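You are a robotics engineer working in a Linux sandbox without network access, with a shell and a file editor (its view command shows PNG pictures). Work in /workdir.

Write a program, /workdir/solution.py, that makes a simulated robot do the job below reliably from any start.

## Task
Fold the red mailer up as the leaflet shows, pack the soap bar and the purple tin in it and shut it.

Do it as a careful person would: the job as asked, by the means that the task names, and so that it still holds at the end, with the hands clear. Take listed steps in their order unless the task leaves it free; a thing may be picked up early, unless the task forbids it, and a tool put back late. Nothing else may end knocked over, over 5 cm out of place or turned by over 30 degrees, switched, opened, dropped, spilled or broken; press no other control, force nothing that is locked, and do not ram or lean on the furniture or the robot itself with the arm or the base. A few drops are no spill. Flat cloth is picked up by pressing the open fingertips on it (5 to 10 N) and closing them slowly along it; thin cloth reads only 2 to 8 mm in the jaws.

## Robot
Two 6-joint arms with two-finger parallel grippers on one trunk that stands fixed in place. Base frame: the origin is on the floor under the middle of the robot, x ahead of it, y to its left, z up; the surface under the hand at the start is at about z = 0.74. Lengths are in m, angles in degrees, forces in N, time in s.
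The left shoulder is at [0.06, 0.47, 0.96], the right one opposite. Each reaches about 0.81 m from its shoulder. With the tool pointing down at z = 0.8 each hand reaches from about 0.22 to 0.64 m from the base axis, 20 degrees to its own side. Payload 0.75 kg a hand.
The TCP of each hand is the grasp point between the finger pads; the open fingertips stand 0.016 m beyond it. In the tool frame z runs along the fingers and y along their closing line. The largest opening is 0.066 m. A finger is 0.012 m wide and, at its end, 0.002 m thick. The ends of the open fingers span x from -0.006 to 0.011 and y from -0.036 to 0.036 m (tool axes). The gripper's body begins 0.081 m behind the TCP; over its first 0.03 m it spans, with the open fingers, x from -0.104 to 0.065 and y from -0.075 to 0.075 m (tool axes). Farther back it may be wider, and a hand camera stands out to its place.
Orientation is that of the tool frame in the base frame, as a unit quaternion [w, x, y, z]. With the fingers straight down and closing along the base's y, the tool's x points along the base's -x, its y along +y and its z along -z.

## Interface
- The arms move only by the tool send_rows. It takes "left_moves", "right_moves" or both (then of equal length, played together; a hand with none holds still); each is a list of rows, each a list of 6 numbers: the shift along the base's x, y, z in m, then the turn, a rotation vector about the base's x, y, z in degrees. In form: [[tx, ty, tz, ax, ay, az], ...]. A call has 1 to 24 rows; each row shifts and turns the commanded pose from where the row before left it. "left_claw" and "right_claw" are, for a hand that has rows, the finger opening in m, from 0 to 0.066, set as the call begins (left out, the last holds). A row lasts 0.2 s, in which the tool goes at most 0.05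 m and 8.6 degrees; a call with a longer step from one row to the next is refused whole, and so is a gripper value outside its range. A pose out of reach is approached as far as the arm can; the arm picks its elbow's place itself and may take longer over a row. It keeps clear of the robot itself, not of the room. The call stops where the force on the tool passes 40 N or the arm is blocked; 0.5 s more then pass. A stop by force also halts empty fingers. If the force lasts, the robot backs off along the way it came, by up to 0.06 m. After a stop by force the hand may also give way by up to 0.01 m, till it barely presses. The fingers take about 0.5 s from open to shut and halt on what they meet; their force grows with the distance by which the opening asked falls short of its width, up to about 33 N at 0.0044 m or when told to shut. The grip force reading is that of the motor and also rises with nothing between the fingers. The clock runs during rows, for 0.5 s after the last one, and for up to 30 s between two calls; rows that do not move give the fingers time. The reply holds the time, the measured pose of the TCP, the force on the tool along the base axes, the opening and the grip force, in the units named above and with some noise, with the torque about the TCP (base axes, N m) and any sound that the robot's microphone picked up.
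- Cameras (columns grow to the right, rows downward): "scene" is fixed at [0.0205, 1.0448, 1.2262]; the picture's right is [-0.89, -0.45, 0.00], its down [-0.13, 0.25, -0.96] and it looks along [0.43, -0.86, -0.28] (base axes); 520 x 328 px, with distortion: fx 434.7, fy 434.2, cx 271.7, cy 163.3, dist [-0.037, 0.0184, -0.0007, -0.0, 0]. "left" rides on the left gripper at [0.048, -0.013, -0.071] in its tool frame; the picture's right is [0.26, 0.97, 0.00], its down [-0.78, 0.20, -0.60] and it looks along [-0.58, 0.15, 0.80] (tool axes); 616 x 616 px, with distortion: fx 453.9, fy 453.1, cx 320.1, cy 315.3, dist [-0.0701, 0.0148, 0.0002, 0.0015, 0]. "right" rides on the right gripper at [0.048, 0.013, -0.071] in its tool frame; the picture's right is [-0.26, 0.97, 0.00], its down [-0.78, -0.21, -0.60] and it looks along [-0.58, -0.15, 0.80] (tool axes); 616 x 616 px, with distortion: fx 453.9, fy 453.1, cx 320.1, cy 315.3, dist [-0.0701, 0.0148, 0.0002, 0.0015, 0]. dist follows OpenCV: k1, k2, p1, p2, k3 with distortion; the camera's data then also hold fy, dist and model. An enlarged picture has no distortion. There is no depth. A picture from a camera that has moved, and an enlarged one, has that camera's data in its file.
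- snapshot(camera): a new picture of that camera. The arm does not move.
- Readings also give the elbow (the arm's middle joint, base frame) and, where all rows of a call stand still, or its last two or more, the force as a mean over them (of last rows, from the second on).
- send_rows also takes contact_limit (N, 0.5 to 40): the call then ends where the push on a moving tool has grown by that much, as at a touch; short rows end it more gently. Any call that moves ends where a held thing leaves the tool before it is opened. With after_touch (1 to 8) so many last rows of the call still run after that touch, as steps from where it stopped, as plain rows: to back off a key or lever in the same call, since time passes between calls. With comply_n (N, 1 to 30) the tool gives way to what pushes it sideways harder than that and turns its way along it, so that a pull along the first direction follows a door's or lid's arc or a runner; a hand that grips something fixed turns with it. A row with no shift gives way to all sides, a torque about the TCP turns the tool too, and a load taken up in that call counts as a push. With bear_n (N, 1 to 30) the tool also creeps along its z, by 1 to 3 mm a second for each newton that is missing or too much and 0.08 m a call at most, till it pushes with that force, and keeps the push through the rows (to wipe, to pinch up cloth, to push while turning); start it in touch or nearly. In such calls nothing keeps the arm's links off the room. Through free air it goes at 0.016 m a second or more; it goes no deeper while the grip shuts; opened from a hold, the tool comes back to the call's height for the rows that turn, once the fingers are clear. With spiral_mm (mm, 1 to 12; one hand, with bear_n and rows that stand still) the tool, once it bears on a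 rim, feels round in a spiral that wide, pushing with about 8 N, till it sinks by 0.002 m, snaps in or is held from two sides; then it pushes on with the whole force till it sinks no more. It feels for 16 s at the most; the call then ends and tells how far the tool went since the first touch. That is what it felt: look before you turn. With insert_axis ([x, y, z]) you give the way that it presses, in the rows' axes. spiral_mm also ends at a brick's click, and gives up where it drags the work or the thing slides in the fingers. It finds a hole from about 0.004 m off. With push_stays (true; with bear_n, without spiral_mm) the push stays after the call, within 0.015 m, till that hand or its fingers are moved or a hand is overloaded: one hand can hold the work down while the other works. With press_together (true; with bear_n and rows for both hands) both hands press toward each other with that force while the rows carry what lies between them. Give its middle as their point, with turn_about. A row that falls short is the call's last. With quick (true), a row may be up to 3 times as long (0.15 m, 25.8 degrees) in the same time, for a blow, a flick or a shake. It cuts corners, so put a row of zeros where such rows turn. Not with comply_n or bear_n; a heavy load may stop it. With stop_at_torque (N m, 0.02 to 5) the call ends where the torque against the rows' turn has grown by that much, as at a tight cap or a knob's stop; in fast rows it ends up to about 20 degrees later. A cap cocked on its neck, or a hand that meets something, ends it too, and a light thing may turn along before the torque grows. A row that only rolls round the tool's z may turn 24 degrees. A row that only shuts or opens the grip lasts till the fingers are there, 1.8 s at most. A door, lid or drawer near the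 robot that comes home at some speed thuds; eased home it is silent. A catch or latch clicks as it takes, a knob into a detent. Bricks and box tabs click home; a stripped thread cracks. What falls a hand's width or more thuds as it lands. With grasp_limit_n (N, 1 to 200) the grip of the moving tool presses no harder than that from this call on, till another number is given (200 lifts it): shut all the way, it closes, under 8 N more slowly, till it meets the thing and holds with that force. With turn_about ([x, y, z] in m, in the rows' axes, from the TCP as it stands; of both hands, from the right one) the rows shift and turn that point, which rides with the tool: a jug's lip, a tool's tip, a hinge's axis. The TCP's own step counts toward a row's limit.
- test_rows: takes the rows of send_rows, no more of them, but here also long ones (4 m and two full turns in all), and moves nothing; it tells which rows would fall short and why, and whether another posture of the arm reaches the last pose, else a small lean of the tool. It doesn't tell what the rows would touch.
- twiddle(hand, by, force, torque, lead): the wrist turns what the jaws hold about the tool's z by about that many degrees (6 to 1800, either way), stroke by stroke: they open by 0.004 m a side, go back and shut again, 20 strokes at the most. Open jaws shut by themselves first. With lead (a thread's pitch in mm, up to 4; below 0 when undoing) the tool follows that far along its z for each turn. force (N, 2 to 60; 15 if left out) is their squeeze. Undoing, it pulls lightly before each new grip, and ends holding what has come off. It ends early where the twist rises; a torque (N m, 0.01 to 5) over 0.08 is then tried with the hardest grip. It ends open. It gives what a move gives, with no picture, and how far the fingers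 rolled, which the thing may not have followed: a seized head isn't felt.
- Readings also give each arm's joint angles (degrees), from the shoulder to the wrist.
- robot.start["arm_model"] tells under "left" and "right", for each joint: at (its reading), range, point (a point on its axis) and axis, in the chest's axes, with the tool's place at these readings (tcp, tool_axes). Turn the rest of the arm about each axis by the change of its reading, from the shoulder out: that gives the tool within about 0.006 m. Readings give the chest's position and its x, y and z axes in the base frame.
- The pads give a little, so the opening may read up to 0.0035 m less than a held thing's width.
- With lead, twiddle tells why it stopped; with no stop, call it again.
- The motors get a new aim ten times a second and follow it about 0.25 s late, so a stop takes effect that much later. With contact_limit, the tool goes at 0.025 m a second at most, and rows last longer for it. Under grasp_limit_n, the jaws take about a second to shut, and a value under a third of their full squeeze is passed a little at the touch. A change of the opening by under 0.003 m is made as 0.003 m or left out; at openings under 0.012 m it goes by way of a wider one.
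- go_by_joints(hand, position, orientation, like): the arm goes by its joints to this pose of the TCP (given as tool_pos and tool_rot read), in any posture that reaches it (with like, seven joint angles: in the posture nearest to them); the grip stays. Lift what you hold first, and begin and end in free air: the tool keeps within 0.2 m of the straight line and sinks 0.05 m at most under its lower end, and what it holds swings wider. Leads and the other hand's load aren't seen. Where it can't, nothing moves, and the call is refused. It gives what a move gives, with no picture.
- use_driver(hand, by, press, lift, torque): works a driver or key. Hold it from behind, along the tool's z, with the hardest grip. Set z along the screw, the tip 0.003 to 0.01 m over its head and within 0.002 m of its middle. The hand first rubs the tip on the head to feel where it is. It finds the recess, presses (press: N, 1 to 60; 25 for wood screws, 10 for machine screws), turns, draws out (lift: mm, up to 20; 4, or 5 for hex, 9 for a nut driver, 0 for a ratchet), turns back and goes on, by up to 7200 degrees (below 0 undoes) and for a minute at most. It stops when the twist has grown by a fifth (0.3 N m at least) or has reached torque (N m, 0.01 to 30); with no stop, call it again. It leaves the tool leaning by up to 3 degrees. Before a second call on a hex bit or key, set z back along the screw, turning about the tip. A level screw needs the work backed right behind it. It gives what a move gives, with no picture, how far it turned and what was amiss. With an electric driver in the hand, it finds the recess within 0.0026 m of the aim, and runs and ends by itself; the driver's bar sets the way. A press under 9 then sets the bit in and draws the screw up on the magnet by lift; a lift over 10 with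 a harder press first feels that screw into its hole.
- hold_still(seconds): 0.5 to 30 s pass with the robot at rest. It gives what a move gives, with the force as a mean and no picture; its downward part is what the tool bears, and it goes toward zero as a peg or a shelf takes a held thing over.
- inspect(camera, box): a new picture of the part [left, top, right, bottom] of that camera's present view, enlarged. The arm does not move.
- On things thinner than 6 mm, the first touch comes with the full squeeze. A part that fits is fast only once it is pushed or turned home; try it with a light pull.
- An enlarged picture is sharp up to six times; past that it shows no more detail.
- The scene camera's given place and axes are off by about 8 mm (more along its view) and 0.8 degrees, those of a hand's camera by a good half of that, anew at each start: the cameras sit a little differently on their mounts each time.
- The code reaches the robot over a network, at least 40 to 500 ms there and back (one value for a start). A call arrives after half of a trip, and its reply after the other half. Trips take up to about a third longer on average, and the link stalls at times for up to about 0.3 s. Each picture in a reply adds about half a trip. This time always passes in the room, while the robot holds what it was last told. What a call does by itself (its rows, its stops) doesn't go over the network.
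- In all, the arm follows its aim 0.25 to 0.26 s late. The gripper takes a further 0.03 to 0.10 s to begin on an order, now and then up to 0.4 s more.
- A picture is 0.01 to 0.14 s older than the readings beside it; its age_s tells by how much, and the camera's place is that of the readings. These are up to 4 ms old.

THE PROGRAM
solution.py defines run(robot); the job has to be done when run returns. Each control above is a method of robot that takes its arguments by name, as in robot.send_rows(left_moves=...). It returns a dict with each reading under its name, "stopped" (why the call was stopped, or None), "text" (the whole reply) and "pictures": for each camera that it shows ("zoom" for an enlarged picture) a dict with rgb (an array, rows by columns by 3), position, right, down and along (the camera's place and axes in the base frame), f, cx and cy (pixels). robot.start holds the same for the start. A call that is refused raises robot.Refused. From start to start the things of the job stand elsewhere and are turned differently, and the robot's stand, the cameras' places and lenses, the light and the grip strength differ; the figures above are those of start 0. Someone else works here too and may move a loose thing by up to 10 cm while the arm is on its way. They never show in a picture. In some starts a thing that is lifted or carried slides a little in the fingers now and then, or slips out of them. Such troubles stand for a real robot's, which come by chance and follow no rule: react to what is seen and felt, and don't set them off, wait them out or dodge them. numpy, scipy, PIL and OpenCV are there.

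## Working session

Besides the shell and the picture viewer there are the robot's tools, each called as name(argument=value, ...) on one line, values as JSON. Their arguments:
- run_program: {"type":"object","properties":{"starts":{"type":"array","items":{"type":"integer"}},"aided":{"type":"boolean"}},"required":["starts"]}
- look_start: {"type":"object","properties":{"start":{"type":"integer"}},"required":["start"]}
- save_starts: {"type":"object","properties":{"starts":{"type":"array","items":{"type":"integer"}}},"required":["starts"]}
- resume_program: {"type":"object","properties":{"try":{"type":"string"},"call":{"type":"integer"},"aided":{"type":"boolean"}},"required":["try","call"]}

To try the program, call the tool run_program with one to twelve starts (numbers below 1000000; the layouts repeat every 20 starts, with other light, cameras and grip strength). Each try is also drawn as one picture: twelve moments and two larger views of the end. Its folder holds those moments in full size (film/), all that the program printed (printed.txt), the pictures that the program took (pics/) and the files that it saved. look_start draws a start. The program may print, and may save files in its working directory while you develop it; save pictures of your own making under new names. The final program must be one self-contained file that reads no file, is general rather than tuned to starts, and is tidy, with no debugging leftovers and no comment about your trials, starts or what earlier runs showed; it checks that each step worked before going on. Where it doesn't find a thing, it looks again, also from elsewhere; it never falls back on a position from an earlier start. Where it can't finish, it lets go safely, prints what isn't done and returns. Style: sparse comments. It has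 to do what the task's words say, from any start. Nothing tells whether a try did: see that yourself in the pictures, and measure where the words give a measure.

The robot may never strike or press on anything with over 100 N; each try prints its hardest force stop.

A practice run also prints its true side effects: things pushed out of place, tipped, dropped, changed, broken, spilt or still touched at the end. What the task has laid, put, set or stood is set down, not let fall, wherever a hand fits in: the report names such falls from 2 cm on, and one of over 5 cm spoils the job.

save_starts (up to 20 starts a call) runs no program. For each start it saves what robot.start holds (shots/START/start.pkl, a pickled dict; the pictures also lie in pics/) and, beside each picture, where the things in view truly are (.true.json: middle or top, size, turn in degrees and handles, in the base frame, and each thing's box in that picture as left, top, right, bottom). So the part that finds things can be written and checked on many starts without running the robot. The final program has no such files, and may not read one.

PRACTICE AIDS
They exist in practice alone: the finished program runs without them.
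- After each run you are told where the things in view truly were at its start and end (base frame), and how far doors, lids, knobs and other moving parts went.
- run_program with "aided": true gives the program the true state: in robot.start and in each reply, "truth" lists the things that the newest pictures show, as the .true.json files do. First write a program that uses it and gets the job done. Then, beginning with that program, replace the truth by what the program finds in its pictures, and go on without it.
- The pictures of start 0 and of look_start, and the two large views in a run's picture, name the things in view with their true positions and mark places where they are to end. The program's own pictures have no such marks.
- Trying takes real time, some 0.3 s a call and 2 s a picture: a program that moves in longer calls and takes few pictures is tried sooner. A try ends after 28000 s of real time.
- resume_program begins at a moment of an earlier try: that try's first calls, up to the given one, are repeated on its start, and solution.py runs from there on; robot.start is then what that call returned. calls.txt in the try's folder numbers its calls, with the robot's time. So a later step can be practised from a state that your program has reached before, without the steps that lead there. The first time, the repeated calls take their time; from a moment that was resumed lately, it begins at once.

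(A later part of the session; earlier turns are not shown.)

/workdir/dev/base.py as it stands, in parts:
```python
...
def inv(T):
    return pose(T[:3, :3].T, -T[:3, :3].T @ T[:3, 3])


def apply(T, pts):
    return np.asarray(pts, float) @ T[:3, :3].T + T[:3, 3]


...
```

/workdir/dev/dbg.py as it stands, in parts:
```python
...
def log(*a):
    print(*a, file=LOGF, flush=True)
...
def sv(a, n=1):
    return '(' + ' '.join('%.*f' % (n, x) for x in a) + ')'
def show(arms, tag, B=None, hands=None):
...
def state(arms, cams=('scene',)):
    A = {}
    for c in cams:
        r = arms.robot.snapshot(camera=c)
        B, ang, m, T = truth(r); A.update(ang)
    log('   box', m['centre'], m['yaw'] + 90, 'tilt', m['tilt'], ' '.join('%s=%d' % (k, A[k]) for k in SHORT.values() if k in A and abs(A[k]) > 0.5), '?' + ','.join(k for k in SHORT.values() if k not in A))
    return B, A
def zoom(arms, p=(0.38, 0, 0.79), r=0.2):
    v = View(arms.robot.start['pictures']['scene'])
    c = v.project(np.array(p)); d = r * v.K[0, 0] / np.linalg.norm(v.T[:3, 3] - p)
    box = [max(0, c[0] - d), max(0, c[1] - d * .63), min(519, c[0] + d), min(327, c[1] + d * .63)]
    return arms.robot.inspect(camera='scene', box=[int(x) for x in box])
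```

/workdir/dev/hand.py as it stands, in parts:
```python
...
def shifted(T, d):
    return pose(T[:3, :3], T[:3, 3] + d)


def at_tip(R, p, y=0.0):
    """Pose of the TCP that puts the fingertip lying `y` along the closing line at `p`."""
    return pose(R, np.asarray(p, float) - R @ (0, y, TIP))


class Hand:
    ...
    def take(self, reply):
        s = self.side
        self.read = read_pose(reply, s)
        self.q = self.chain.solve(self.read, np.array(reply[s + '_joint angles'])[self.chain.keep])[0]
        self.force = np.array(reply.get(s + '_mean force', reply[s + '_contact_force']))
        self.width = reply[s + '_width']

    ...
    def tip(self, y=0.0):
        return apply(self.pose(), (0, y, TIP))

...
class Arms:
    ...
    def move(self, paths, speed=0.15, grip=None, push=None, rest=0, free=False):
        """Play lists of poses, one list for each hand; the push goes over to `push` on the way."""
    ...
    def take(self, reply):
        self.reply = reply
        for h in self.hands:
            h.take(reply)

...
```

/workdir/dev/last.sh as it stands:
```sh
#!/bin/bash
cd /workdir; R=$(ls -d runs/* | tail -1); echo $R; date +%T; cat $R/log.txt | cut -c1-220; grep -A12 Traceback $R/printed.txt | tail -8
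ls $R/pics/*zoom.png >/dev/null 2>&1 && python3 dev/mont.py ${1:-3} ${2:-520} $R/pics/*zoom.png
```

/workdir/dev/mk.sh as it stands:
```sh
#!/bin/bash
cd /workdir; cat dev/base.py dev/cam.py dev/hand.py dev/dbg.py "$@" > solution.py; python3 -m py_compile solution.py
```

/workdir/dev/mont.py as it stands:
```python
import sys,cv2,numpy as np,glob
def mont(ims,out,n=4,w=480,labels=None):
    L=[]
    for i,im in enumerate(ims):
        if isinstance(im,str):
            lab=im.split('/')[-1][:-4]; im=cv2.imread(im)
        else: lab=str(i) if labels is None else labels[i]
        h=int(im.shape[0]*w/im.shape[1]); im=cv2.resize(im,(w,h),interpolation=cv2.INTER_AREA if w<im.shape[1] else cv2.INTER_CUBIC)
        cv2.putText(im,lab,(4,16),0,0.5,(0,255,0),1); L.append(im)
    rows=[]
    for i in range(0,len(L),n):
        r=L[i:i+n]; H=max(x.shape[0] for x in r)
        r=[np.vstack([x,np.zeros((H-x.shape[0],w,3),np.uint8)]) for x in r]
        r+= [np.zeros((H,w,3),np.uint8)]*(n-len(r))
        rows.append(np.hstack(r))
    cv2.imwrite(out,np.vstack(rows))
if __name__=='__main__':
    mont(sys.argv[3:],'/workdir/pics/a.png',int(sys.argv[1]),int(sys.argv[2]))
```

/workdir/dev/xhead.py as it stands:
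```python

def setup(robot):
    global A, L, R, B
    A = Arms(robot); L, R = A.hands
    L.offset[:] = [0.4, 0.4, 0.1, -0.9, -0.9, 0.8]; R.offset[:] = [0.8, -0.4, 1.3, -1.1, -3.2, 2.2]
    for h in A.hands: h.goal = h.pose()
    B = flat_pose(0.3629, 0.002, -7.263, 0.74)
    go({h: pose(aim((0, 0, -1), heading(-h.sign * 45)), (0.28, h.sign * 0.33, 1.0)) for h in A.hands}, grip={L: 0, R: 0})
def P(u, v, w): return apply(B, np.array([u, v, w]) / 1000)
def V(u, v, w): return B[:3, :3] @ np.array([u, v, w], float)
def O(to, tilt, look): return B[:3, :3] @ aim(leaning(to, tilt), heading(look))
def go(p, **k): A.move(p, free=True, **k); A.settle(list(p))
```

View /workdir/pics/a.png

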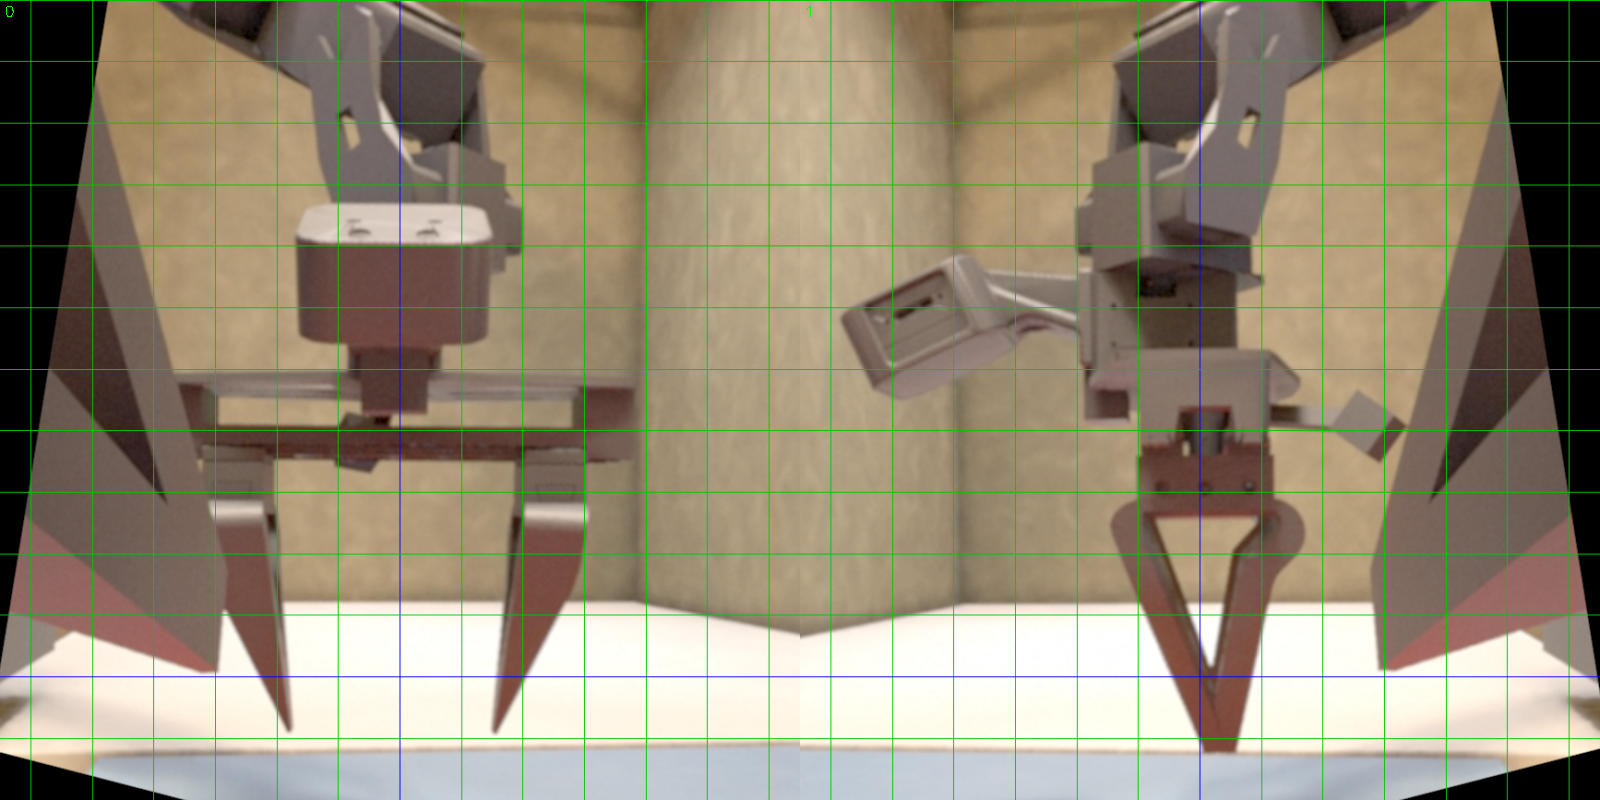

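```bash
cd /workdir
cat >> dev/xhead.py <<'E'
def arc(hinge, out, r, a, dz=0):
    return P(*(np.array(hinge) + r * np.cos(np.radians(a)) * np.array(out) + (0, 0, r * np.sin(np.radians(a)) + dz)))
def hold(h, o, u, v, f=12):
    go({h: at_tip(o, P(u, v, 50))}, grip={h: 0}); go({h: at_tip(o, P(u, v, 9))})
    A.move({h: at_tip(o, P(u, v, 3))}, speed=.03, rest=1)
    A.move({}, push={h: (0, 0, -f)}, rest=2); show(A, 'press', B, [h])
E
cat > dev/exp5.py <<'E'

def run(robot):
    setup(robot)
    oL = O(-90, 15, -60); oR = O(0, 10, 90); y = -0.033 * np.sign(oR[:, 1] @ V(1, 0, 0))
    hold(L, oL, 10, 60)
    go({R: at_tip(oR, P(-113, -50, 60), y)}, grip={R: .066})
    go({R: at_tip(oR, P(-113, -50, 8), y)}); show(A, 'pre', B)
    A.move({R: at_tip(oR, P(-113, -50, -1.5), y)}, speed=.03, rest=1); show(A, 'down', B)
    for u in (-110, -107, -104):
        A.move({R: at_tip(oR, P(u, -50, -1.5), y)}, speed=.03, rest=1); show(A, 'in', B)
    state(A); zoom(A, P(-80, 0, 30), .15)
    for a in (3, 6, 10, 20, 30, 45, 60, 75, 90):
        A.move({R: at_tip(oR, arc((-54, -50, 0), (-1, 0, 0), 50, a, -1.5), y)}, speed=.03, rest=1); show(A, 'up%d' % a, B); state(A)
        if a in (20, 60): zoom(A, P(-80, 0, 30), .15)
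    A.move({R: at_tip(oR, P(-70, -50, 90), y)}, speed=.05, rest=1); state(A)
    A.take(robot.hold_still(seconds=10)); state(A)
    zoom(A, P(-80, 0, 30), .15)
    oR = O(90, 30, 0); y = -0.033 * np.sign(oR[:, 1] @ V(0, 1, 0))
    go({R: at_tip(oR, P(0, -207, 90), y)})
    go({R: at_tip(oR, P(0, -207, 8), y)}); show(A, 'pre', B)
    A.move({R: at_tip(oR, P(0, -207, -1.5), y)}, speed=.03, rest=1); show(A, 'down', B)
    for u in (-204, -201, -198):
        A.move({R: at_tip(oR, P(0, u, -1.5), y)}, speed=.03, rest=1); show(A, 'in', B)
    for a in (2, 4, 8, 15, 25, 35, 45, 60):
        A.move({R: at_tip(oR, arc((0, -88.3, 0), (0, -1, 0), 109.7, a, -1.5), y)}, speed=.03, rest=1); show(A, 'up%d' % a, B); state(A)
        if a in (15, 45): zoom(A, P(0, -130, 30), .15)
    A.move({R: at_tip(oR, P(0, -220, 130), y)}, speed=.05, rest=1); state(A)
E
dev/mk.sh dev/xhead.py dev/exp5.py
```

```text
(no output)
```

run_program(starts=[1], aided=true)

```text
start 1: the program ran to its end; ended at 88 s after 82 calls; force stops 0; side effects: gift box is still touched; picture: runs/010_start1/film.png
truly, at the start (base frame, m): red mailer middle [0.363, 0.002, 0.741], turned -97.0 degrees; soap bar middle [0.655, 0.265, 0.749], turned -63.0 degrees; red mailer inside top [0.367, 0.001, 0.743], turned -97.0 degrees; purple tin middle [0.62, -0.215, 0.749], turned 115.0 degrees; red mailer right outer wall middle [0.348, -0.113, 0.741], turned to -0.0 degrees (shut 90.0, open 0.0); red mailer right wall top middle [0.345, -0.144, 0.741], turned to 0.0 degrees (shut 90.0, open 0.0); red mailer right front ear middle [0.27, -0.096, 0.741], turned to -0.0 degrees (shut 90.0, open 0.0); red mailer right inner wall middle [0.341, -0.174, 0.741], turned to 0.0 degrees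 (shut 90.0, open 0.0); red mailer right back ear middle [0.429, -0.116, 0.741], turned to 0.0 degrees (shut 90.0, open 0.0); red mailer front wall middle [0.282, 0.012, 0.741], turned to 0.0 degrees (shut 90.0, open 0.0); red mailer back wall middle [0.444, -0.008, 0.741], turned to -0.0 degrees (shut 90.0, open 0.0); red mailer right lid wing middle [0.512, -0.115, 0.741], turned to 0.0 degrees (shut 90.0, open 0.0); red mailer lid middle [0.523, -0.018, 0.741], turned to -0.0 degrees (shut 90.0, open 0.0); red mailer left outer wall middle [0.378, 0.117, 0.741], turned to -0.0 degrees (shut 90.0, open 0.0); red mailer left front ear middle [0.297, 0.12, 0.741], turned to -0.0 degrees (shut 90.0, open 0.0); red mailer left back ear middle [0.456, 0.1, 0.741], turned to 0.0 degrees (shut 90.0, open 0.0)
truly, at the end (base frame, m): red mailer middle [0.363, 0.003, 0.741], turned -97.0 degrees; soap bar middle [0.655, 0.265, 0.749], turned -63.0 degrees; red mailer inside top [0.367, 0.003, 0.743], turned -97.0 degrees; purple tin middle [0.62, -0.215, 0.749], turned 115.0 degrees; red mailer left outer wall middle [0.378, 0.118, 0.742], turned to 0.0 degrees (shut 90.0, open 0.0); red mailer left back ear middle [0.456, 0.1, 0.742], turned to 0.0 degrees (shut 90.0, open 0.0); red mailer left wall top middle [0.382, 0.149, 0.742], turned to -0.0 degrees (shut 90.0, open 0.0); red mailer back wall middle [0.444, -0.007, 0.741], turned to 0.0 degrees (shut 90.0, open 0.0); red mailer left front ear middle [0.297, 0.121, 0.742], turned to -0.0 degrees (shut 90.0, open 0.0); red mailer front wall middle [0.282, 0.013, 0.742], turned to 1.0 degrees (shut 90.0, open 0.0); red mailer left inner wall middle [0.386, 0.179, 0.742], turned to -0.0 degrees (shut 90.0, open 0.0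); red mailer left lid wing middle [0.536, 0.079, 0.742], turned to 0.0 degrees (shut 90.0, open 0.0); red mailer lid middle [0.523, -0.018, 0.741], turned to -0.0 degrees (shut 90.0, open 0.0); red mailer right inner wall middle [0.34, -0.173, 0.742], turned to 0.0 degrees (shut 90.0, open 0.0); red mailer right wall top middle [0.344, -0.143, 0.742], turned to -0.1 degrees (shut 90.0, open 0.0); red mailer right outer wall middle [0.348, -0.112, 0.742], turned to 0.1 degrees (shut 90.0, open 0.0)
truly, parts that move: red mailer right outer wall turns from 90 (shut) to 0 (open) degrees: -0 at the start, -0 to 1.1 on the way, 0.1 at the end; red mailer right wall top turns from 90 (shut) to 0 (open) degrees: 0 at the start, -0.1 to 4.5 on the way, -0.1 at the end; red mailer right front ear turns from 90 (shut) to 0 (open) degrees: -0 at the start, -0 to -0 on the way, -0 at the end; red mailer right inner wall turns from 90 (shut) to 0 (open) degrees: 0 at the start, 0 to 4.5 on the way, 0 at the end; red mailer right back ear turns from 90 (shut) to 0 (open) degrees: 0 at the start, 0 to 0 on the way, 0 at the end; red mailer front wall turns from 90 (shut) to 0 (open) degrees: 0 at the start, 0 to 4 on the way, 1 at the end; red mailer back wall turns from 90 (shut) to 0 (open) degrees: -0 at the start, -0 to -0 on the way, 0 at the end; red mailer right lid wing turns from 90 (shut) to 0 (open) degrees: 0 at the start, 0 to 0 on the way, 0 at the end
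```

```bash
/workdir/dev/last.sh
```

```text
runs/010_start1
14:24:04
press | l (12.1 57.0 3.4) e(2.1 -3.0 0.4) F(1 -0 18) w0  
pre | l (12.1 57.0 3.4) e(2.1 -3.0 0.4) F(0 0 20) w0 | r (-80.0 -49.6 14.4) e(0.5 0.4 0.7) F(-2 -4 2) w66  
down | l (12.1 57.0 3.4) e(2.1 -3.0 0.4) F(1 0 18) w0 | r (-78.1 -47.7 6.5) e(2.4 2.3 2.3) F(-2 -3 4) w66  
in | l (12.1 57.0 3.3) e(2.1 -3.0 0.3) F(1 -1 19) w0 | r (-77.9 -47.3 6.4) e(-0.4 2.7 2.2) F(-3 -2 3) w66  
in | l (12.1 57.0 3.3) e(2.1 -3.0 0.3) F(1 0 19) w0 | r (-76.5 -47.7 6.2) e(-2.0 2.3 1.9) F(-4 -4 3) w66  
in | l (12.1 57.0 3.3) e(2.1 -3.0 0.3) F(1 -1 19) w0 | r (-74.6 -47.7 6.1) e(-3.1 2.3 1.9) F(-4 -3 1) w66  
   box [0.363, 0.002, 0.741] -7.0 tilt 0  ?tuck,lT,rBe,rW
up3 | l (12.1 57.0 3.3) e(2.1 -3.0 0.3) F(0 0 19) w0 | r (-74.6 -47.8 8.0) e(-3.2 2.2 1.2) F(-3 -1 -2) w66  
   box [0.363, 0.002, 0.741] -7.0 tilt 0 F=2 ?lid,tuck,rBe,rW
up6 | l (12.2 57.0 3.3) e(2.2 -3.0 0.3) F(-0 1 19) w0 | r (-74.2 -48.0 9.6) e(-3.0 2.0 0.1) F(-4 -2 -3) w66  
   box [0.363, 0.002, 0.741] -7.0 tilt 0 F=3 ?lid,tuck,rBe,rW
up10 | l (12.2 57.0 3.4) e(2.2 -3.0 0.4) F(0 -0 18) w0 | r (-74.2 -48.2 10.4) e(-3.4 1.8 -2.5) F(-3 -0 -3) w66  
   box [0.363, 0.002, 0.741] -7.0 tilt 0 F=1 ?lid,tuck,rBe,rW
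up20 | l (12.2 57.0 3.4) e(2.2 -3.0 0.4) F(-0 0 19) w0 | r (-68.5 -46.5 19.5) e(-0.0 3.5 -1.8) F(1 3 -2) w66  
   box [0.363, 0.002, 0.741] -7.0 tilt 0 F=1 ?lid,tuck,rBe,rW
up30 | l (12.2 57.0 3.4) e(2.2 -3.0 0.4) F(-0 -0 20) w0 | r (-64.3 -49.2 26.3) e(0.5 0.8 -3.0) F(1 0 -2) w66  
   box [0.363, 0.002, 0.741] -7.0 tilt 0 F=1 ?lid,tuck,rBe,rW
up45 | l (12.2 57.0 3.4) e(2.2 -3.0 0.4) F(-0 -0 19) w0 | r (-57.6 -50.6 35.7) e(-0.8 -0.6 -3.9) F(-0 -0 -3) w66  
   box [0.363, 0.002, 0.741] -7.0 tilt 0 F=1 ?lid,tuck,rBe,rW
up60 | l (12.2 57.0 3.4) e(2.2 -3.0 0.4) F(-0 1 20) w0 | r (-46.8 -50.9 43.6) e(-0.3 -0.9 -3.9) F(-0 -0 -3) w66  
   box [0.363, 0.002, 0.741] -7.0 tilt 0 F=1 ?lid,tuck,rBe,rW
up75 | l (12.2 57.0 3.4) e(2.2 -3.0 0.4) F(1 1 19) w0 | r (-34.6 -51.5 48.4) e(-0.2 -1.5 -4.1) F(-1 -1 -1) w66  
   box [0.363, 0.002, 0.741] -7.0 tilt 0 F=1 ?lid,tuck,lW,rW
up90 | l (12.2 57.0 3.4) e(2.2 -3.0 0.4) F(0 -0 19) w0 | r (-21.4 -49.4 55.5) e(0.1 0.6 1.2) F(-2 -4 0) w66  
   box [0.363, 0.002, 0.741] -7.0 tilt 0 F=1 ?lid,tuck,lW,rW
   box [0.363, 0.002, 0.741] -7.0 tilt 0 F=1 ?tuck,rBe,rI,rW
   box [0.363, 0.002, 0.741] -7.0 tilt 0 F=1 ?tuck,rBe,rI,rW
pre | l (12.2 57.0 3.4) e(2.2 -3.0 0.4) F(0 1 18) w0 | r (-0.3 -179.4 23.3) e(-0.3 -0.9 -1.2) F(3 0 -3) w66  
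down | l (12.2 57.0 3.4) e(2.2 -3.0 0.4) F(-1 2 16) w0 | r (-0.2 -178.1 16.2) e(-0.2 0.3 1.2) F(-3 -3 4) w66  
in | l (12.2 57.2 3.3) e(2.2 -2.8 0.3) F(-2 2 17) w0 | r (3.8 -174.6 16.5) e(3.8 0.8 1.5) F(-2 -7 5) w66  
in | l (12.3 57.2 3.3) e(2.3 -2.8 0.3) F(-1 2 16) w0 | r (4.0 -174.5 16.4) e(4.0 -2.1 1.4) F(-5 -10 8) w66  
in | l (12.3 57.7 3.1) e(2.3 -2.3 0.1) F(-1 2 18) w0 | r (4.4 -174.0 16.3) e(4.4 -4.6 1.3) F(-5 -15 11) w66  
up2 | l (12.2 57.9 3.1) e(2.2 -2.1 0.1) F(-2 3 20) w0 | r (3.2 -173.7 16.2) e(3.2 -4.4 -2.6) F(-0 -8 -2) w66  
   box [0.363, 0.003, 0.741] -7.0 tilt 0 F=1 ?lid,tuck,lW,rW
up4 | l (12.2 58.0 3.1) e(2.2 -2.0 0.1) F(-2 3 20) w0 | r (2.8 -173.7 18.1) e(2.8 -4.6 -4.5) F(-1 -8 -3) w66  
   box [0.363, 0.003, 0.741] -7.0 tilt 0 F=1 rO=1 ?lid,tuck,lW,rW
up8 | l (12.2 58.1 3.1) e(2.2 -1.9 0.1) F(-2 3 20) w0 | r (2.9 -172.8 26.2) e(2.9 -4.4 -4.1) F(-1 -8 -2) w66  
   box [0.363, 0.003, 0.741] -7.0 tilt 0 F=1 rO=0 rT=4 rI=4 ?lid,tuck,lW,rW
up15 | l (12.2 58.0 3.1) e(2.2 -2.0 0.1) F(-1 3 19) w0 | r (0.9 -163.1 44.8) e(0.9 2.6 1.4) F(0 -0 -3) w66  
   box [0.363, 0.003, 0.741] -7.0 tilt 0 F=1 ?lid,tuck,lW,rW
up25 | l (12.2 57.9 3.1) e(2.2 -2.1 0.1) F(-1 2 19) w0 | r (0.9 -157.1 62.4) e(0.9 2.1 1.0) F(0 -0 -3) w66  
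   box [0.363, 0.003, 0.741] -7.0 tilt 0 F=1 ?lid,tuck,rW
up35 | l (12.2 57.9 3.1) e(2.2 -2.1 0.1) F(-2 3 20) w0 | r (1.4 -147.2 79.4) e(1.4 2.4 1.5) F(-0 -0 -2) w66  
   box [0.363, 0.003, 0.741] -7.0 tilt 0 F=1 ?lid,tuck,lW,rW
up45 | l (12.2 57.9 3.1) e(2.2 -2.1 0.1) F(-1 2 19) w0 | r (0.4 -135.2 92.9) e(0.4 2.1 0.3) F(-0 -0 -2) w66  
   box [0.363, 0.003, 0.741] -7.0 tilt 0 F=1 ?lid,tuck,lW,rW
up60 | l (12.3 57.9 3.1) e(2.3 -2.1 0.1) F(-1 2 20) w0 | r (0.3 -113.0 112.5) e(0.3 1.5 2.5) F(-2 -1 -1) w66  
   box [0.363, 0.003, 0.741] -7.0 tilt 0 F=1 ?lid,tuck,lW,rW
   box [0.363, 0.003, 0.741] -7.0 tilt 0 F=1 ?tuck,rFe,rBe,rW
```

View /workdir/pics/a.png

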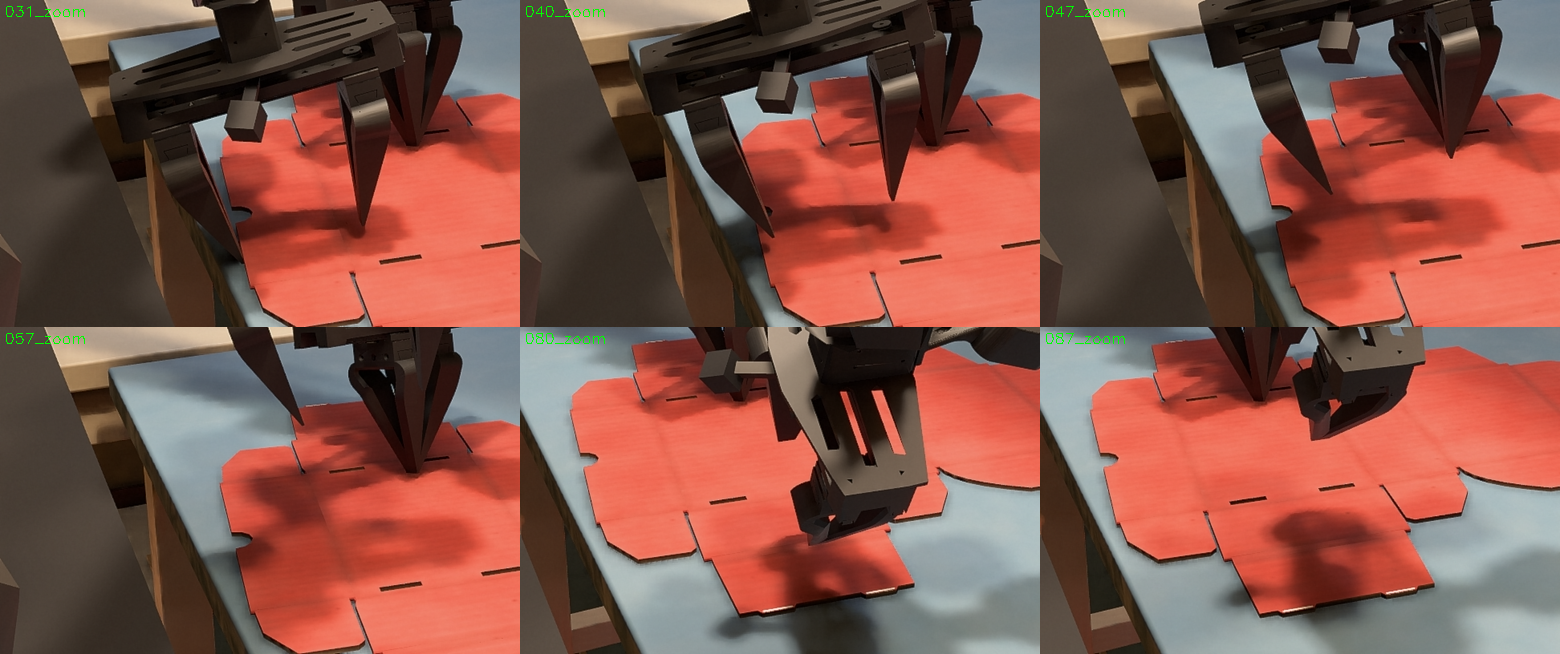

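```bash
cd /workdir; cat > dev/exp5.py <<'E'

def lift(h, o, y, hinge, out, r, N, top, tag):
    hinge, out = np.array(hinge, float), np.array(out, float)
    go({h: at_tip(o, P(*(hinge + out * (r + 4) + (0, 0, 70))), y)}, grip={h: .066})
    go({h: at_tip(o, P(*(hinge + out * (r + 4) + (0, 0, 7))), y)})
    A.move({h: at_tip(o, P(*(hinge + out * (r + 4) + (0, 0, -1))), y)}, speed=.03, rest=1)
    A.move({h: at_tip(o, P(*(hinge + out * r + (0, 0, -1))), y)}, speed=.03, rest=1, push={h: V(*(-out * N))}); log(tag, 'in', sv(apply(inv(B), h.tip(y)) * 1000), sv(h.force))
    for a0, a1 in zip([0] + top, top):
        a = np.radians(a1)
        A.move({h: [at_tip(o, arc(hinge, out, r, x, 0), y) for x in np.linspace(a0, a1, 6)[1:]]}, speed=.05, push={h: V(*(-N * (out * np.cos(a) + (0, 0, np.sin(a))) + (0, 0, 2)))})
        log(tag, a1, sv(apply(inv(B), h.tip(y)) * 1000), sv(h.force)); state(A)
    zoom(A, P(*hinge), .15)
    A.move({h: shifted(h.goal, V(*(out * .02 + (0, 0, .02))))}, push={h: (0, 0, 0)}, speed=.1); state(A)
    A.take(robot_.hold_still(seconds=5)); state(A)
    go({h: shifted(h.goal, (0, 0, .04))})
def run(robot):
    global robot_; robot_ = robot
    setup(robot)
    oL = O(-90, 15, -60); oR = O(0, 10, 90); y = -0.033 * np.sign(oR[:, 1] @ V(1, 0, 0))
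    hold(L, oL, 15, 70)
    lift(R, oR, y, (-54, -50, 0), (-1, 0, 0), 54.5, 10, [20, 40, 60], 'front')
    oR = O(90, 20, 0); y = -0.033 * np.sign(oR[:, 1] @ V(0, 1, 0))
    lift(R, oR, y, (0, -146, 0), (0, -1, 0), 56.5, 8, [20, 40, 60], 'side')
E
dev/mk.sh dev/xhead.py dev/exp5.py
```

```text
(no output)
```

run_program(starts=[1], aided=true)

```text
start 1: the program ran to its end; ended at 74 s after 57 calls; force stops 1, the hardest at 40 N; side effects: gift box is still touched; picture: runs/011_start1/film.png
truly, at the start (base frame, m): red mailer middle [0.363, 0.002, 0.741], turned -97.0 degrees; soap bar middle [0.655, 0.265, 0.749], turned -63.0 degrees; red mailer inside top [0.367, 0.001, 0.743], turned -97.0 degrees; purple tin middle [0.62, -0.215, 0.749], turned 115.0 degrees; red mailer right outer wall middle [0.348, -0.113, 0.741], turned to -0.0 degrees (shut 90.0, open 0.0); red mailer right wall top middle [0.345, -0.144, 0.741], turned to 0.0 degrees (shut 90.0, open 0.0); red mailer right front ear middle [0.27, -0.096, 0.741], turned to -0.0 degrees (shut 90.0, open 0.0); red mailer right inner wall middle [0.341, -0.174, 0.741], turned to 0.0 degrees (shut 90.0, open 0.0); red mailer right back ear middle [0.429, -0.116, 0.741], turned to 0.0 degrees (shut 90.0, open 0.0); red mailer front wall middle [0.282, 0.012, 0.741], turned to 0.0 degrees (shut 90.0, open 0.0); red mailer back wall middle [0.444, -0.008, 0.741], turned to -0.0 degrees (shut 90.0, open 0.0); red mailer right lid wing middle [0.512, -0.115, 0.741], turned to 0.0 degrees (shut 90.0, open 0.0); red mailer lid middle [0.523, -0.018, 0.741], turned to -0.0 degrees (shut 90.0, open 0.0); red mailer left outer wall middle [0.378, 0.117, 0.741], turned to -0.0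 degrees (shut 90.0, open 0.0); red mailer left front ear middle [0.297, 0.12, 0.741], turned to -0.0 degrees (shut 90.0, open 0.0); red mailer left back ear middle [0.456, 0.1, 0.741], turned to 0.0 degrees (shut 90.0, open 0.0)
truly, at the end (base frame, m): red mailer middle [0.375, 0.004, 0.742], turned -93.0 degrees; soap bar middle [0.655, 0.265, 0.749], turned -63.0 degrees; red mailer inside top [0.379, 0.004, 0.743], turned -93.0 degrees; purple tin middle [0.62, -0.215, 0.749], turned 115.0 degrees; red mailer left outer wall middle [0.381, 0.12, 0.742], turned to 0.0 degrees (shut 90.0, open 0.0); red mailer left wall top middle [0.383, 0.151, 0.742], turned to -0.0 degrees (shut 90.0, open 0.0); red mailer left back ear middle [0.461, 0.108, 0.742], turned to 0.0 degrees (shut 90.0, open 0.0); red mailer left front ear middle [0.301, 0.117, 0.742], turned to 0.0 degrees (shut 90.0, open 0.0); red mailer back wall middle [0.456, -0.001, 0.742], turned to -0.0 degrees (shut 90.0, open 0.0); red mailer left inner wall middle [0.385, 0.181, 0.742], turned to -0.0 degrees (shut 90.0, open 0.0); red mailer front wall middle [0.294, 0.008, 0.742], turned to 0.0 degrees (shut 90.0, open 0.0); red mailer right inner wall middle [0.365, -0.173, 0.742], turned to -0.0 degrees (shut 90.0, open 0.0); red mailer right wall top middle [0.367, -0.143, 0.742], turned to -0.0 degrees (shut 90.0, open 0.0); red mailer right outer wall middle [0.368, -0.112, 0.742], turned to 0.0 degrees (shut 90.0, open 0.0); red mailer left lid wing middle [0.542, 0.092, 0.742], turned to 0.0 degrees (shut 90.0, open 0.0); red mailer right front ear middle [0.289, -0.1, 0.742], turned to 0.0 degrees (shut 90.0, open 0.0)
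truly, parts that move: red mailer right outer wall turns from 90 (shut) to 0 (open) degrees: -0 at the start, -0 to -0 on the way, 0 at the end; red mailer right wall top turns from 90 (shut) to 0 (open) degrees: 0 at the start, 0 to 0 on the way, -0 at the end; red mailer right front ear turns from 90 (shut) to 0 (open) degrees: -0 at the start, -0 to -0 on the way, 0 at the end; red mailer right inner wall turns from 90 (shut) to 0 (open) degrees: 0 at the start, 0 to 0 on the way, -0 at the end; red mailer right back ear turns from 90 (shut) to 0 (open) degrees: 0 at the start, 0 to 0 on the way, 0 at the end; red mailer front wall turns from 90 (shut) to 0 (open) degrees: 0 at the start, 0 to 0 on the way, 0 at the end; red mailer back wall turns from 90 (shut) to 0 (open) degrees: -0 at the start, -0 to -0 on the way, -0 at the end; red mailer right lid wing turns from 90 (shut) to 0 (open) degrees: 0 at the start, 0 to 0 on the way, 0 at the end
```

```bash
/workdir/dev/last.sh
```

```text
runs/011_start1
14:29:13
press | l (16.7 69.7 2.9) e(1.7 -0.3 -0.1) F(-2 0 20) w0  
front in (-95.6 -53.7 0.3) (-0.8 -2.4 4.6)
front 20 (-82.9 -56.4 12.8) (0.2 0.0 -2.3)
   box [0.373, 0.001, 0.742] -3.0 tilt 0  ?lid,tuck,rBe,rW
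front 40 (-78.3 -58.7 25.3) (1.0 -0.5 -2.8)
   box [0.373, 0.001, 0.742] -3.0 tilt 0  ?lid,tuck,rBe,rW
front 60 (-71.8 -60.1 32.4) (-0.5 -0.8 -2.5)
   box [0.373, 0.001, 0.742] -3.0 tilt 0  ?lid,tuck,rBe,rW
   box [0.373, 0.001, 0.742] -3.0 tilt 0  ?tuck,rBe,rI,rW
   box [0.373, 0.001, 0.741] -3.0 tilt 0  ?tuck,rBe,rI,rW
side in (0.9 -191.7 4.8) (-1.5 -2.0 1.5)
side 20 (0.2 -189.3 21.3) (0.4 -0.4 -2.8)
   box [0.375, 0.004, 0.742] -3.0 tilt 0  ?lid,tuck,lW,rW
side 40 (-1.7 -183.7 35.1) (0.4 0.0 -2.3)
   box [0.375, 0.004, 0.742] -3.0 tilt 0  ?lid,tuck,rW
side 60 (-2.4 -172.5 45.0) (-0.9 -1.4 -2.4)
   box [0.375, 0.004, 0.742] -3.0 tilt 0  ?lid,tuck,lW,rW
   box [0.375, 0.004, 0.742] -3.0 tilt 0  ?lid,tuck,rBe,rW
   box [0.375, 0.004, 0.742] -3.0 tilt 0  ?lid,tuck,rBe,rW
```

View /workdir/pics/a.png

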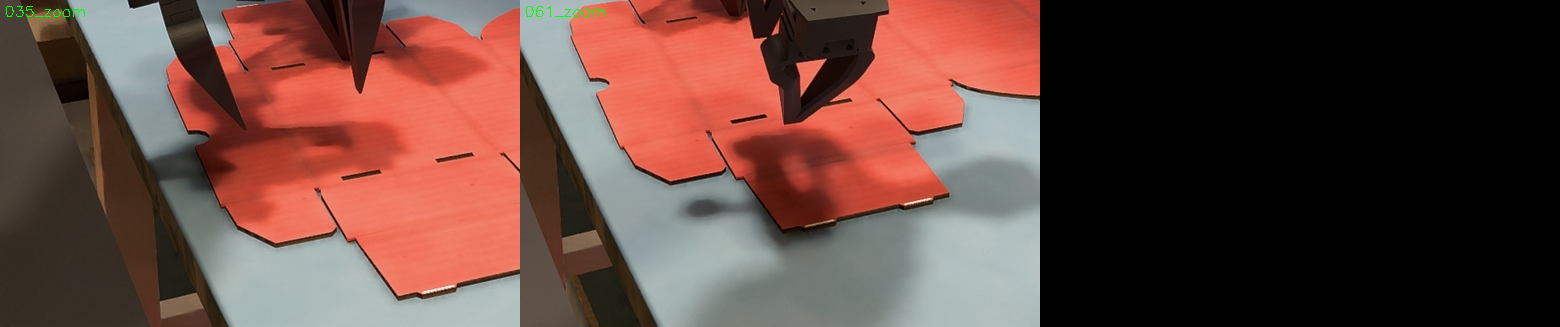

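```bash
cd /workdir; ls dev runs; cat dev/base.py dev/cam.py
```

```text
dev:
base.py
cam.py
dbg.py
exp1.py
exp2.py
exp3.py
exp4.py
exp5.py
exp6.py
geo1.py
hand.py
last.sh
mk.sh
mont.py
t1.py
t2.py
t3.py
t4.py
t5.py
t6.py
t7.py
true_poses.npy
xhead.py

runs:
002_start1
003_start1
004_start1
005_start1
005_start6
006_start1
007_start1
008_start1
009_start1
010_start1
011_start1
import numpy as np
import cv2
from scipy.spatial.transform import Rotation as Rot

SIDES = ('left', 'right')


def unit(v):
    v = np.asarray(v, float)
    return v / np.linalg.norm(v)


def rot(axis, deg):
    return Rot.from_rotvec(unit(axis) * np.radians(deg)).as_matrix()


def rotvec(R):
    return Rot.from_matrix(R).as_rotvec()


def from_rotvec(v):
    return Rot.from_rotvec(v).as_matrix()


def pose(R=None, p=(0, 0, 0)):
    T = np.eye(4)
    if R is not None:
        T[:3, :3] = R
    T[:3, 3] = p
    return T


def inv(T):
    return pose(T[:3, :3].T, -T[:3, :3].T @ T[:3, 3])


def apply(T, pts):
    return np.asarray(pts, float) @ T[:3, :3].T + T[:3, 3]


def about(point, axis, deg):
    R = rot(axis, deg)
    return pose(R, np.asarray(point, float) - R @ np.asarray(point, float))


def flat_pose(x, y, yaw, z=0.0):
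    return pose(rot((0, 0, 1), yaw), (x, y, z))


def yaw_of(T):
    return np.degrees(np.arctan2(T[1, 0], T[0, 0]))


def wrap(deg):
    return (deg + 180.0) % 360.0 - 180.0


def aim(along, look):
    """Tool axes with z along `along` and the camera looking toward `look`."""
    z = unit(along)
    x = -np.asarray(look, float)
    x = unit(x - z * (x @ z))
    return np.column_stack([x, np.cross(z, x), z])


def heading(deg):
    return np.array([np.cos(np.radians(deg)), np.sin(np.radians(deg)), 0.0])


def leaning(toward, tilt):
    return heading(toward) * np.sin(np.radians(tilt)) - np.array([0, 0, np.cos(np.radians(tilt))])


def read_pose(reply, side):
    w, x, y, z = reply[side + '_tool_rot']
    return pose(Rot.from_quat([x, y, z, w]).as_matrix(), reply[side + '_tool_pos'])


class Chain:
    def __init__(self, start, side):
        m = start['arm_model'][side]
        keep = [i for i, a in enumerate(m['axis']) if np.linalg.norm(a) > 0.5]
        self.keep = keep
        chest = pose(np.array(start['chest axes']).T, start['chest position'])
        self.at = np.array(m['at'])[keep]
        self.range = np.array(m['range'])[keep]
        self.point = apply(chest, np.array(m['point'])[keep])
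        self.axis = np.array([unit(chest[:3, :3] @ m['axis'][i]) for i in keep])
        self.home = chest @ pose(Rot.from_matrix(np.array(m['tool_axes']).T).as_matrix(), m['tcp'])

    def frames(self, q):
        T = np.eye(4)
        pts, axes = [], []
        for p, a, d in zip(self.point, self.axis, np.asarray(q) - self.at):
            pts.append(apply(T, p))
            axes.append(T[:3, :3] @ a)
            T = T @ about(p, a, d)
        return T @ self.home, np.array(pts), np.array(axes)

    def jacobian(self, q):
        T, pts, axes = self.frames(q)
        return T, np.vstack([np.cross(axes, T[:3, 3] - pts).T, axes.T])

    def solve(self, goal, q):
        q = np.array(q, float)
        for _ in range(60):
            T, J = self.jacobian(q)
            e = np.r_[goal[:3, 3] - T[:3, 3], rotvec(goal[:3, :3] @ T[:3, :3].T)]
            if np.abs(e).max() < 1e-4:
                break
            d = J.T @ np.linalg.solve(J @ J.T + 1e-5 * np.eye(6), e)
            q = np.clip(q + np.degrees(d) * min(1, 0.3 / np.abs(d).max()), *self.range.T)
        return q, np.abs(e).max()


class View:
    def __init__(self, pic):
        self.rgb = pic['rgb']
        self.K = np.array([[pic['f'], 0, pic['cx']], [0, pic.get('fy', pic['f']), pic['cy']], [0, 0, 1.0]])
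        self.dist = np.zeros(5) if pic.get('dist') is None else np.array(pic['dist'], float)
        axes = np.column_stack([pic['right'], pic['down'], pic['along']])
        self.read = pose(Rot.from_matrix(axes).as_matrix(), pic['position'])
        self.T = self.read.copy()

    def pixels(self, local):
        z = np.maximum(local[..., 2], 1e-3)
        x, y = np.clip(local[..., 0] / z, -1.3, 1.3), np.clip(local[..., 1] / z, -1.3, 1.3)
        k1, k2, p1, p2, k3 = self.dist
        r2 = x * x + y * y
        g = 1 + r2 * (k1 + r2 * (k2 + r2 * k3))
        u = x * g + 2 * p1 * x * y + p2 * (r2 + 2 * x * x)
        v = y * g + p1 * (r2 + 2 * y * y) + 2 * p2 * x * y
        return np.stack([u * self.K[0, 0] + self.K[0, 2], v * self.K[1, 1] + self.K[1, 2]], -1)

    def project(self, pts, T=None):
        return self.pixels(apply(inv(self.T if T is None else T), pts))

    def rays(self, px):
        n = cv2.undistortPoints(np.asarray(px, float).reshape(-1, 1, 2), self.K, self.dist).reshape(-1, 2)
        return np.column_stack([n, np.ones(len(n))])

    def on_level(self, px, z):
        d = self.rays(px) @ self.T[:3, :3].T
        return self.T[:3, 3] + d * ((z - self.T[2, 3]) / np.minimum(d[:, 2], -1e-3))[:, None]

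    def from_above(self, img, frame, span, step, z):
        gx, gy = np.meshgrid(np.arange(span[0], span[1], step), np.arange(span[2], span[3], step))
        px = self.project(apply(frame, np.stack([gx, gy, np.full_like(gx, z)], -1))).astype(np.float32)
        return cv2.remap(img, px[..., 0], px[..., 1], cv2.INTER_LINEAR)
```

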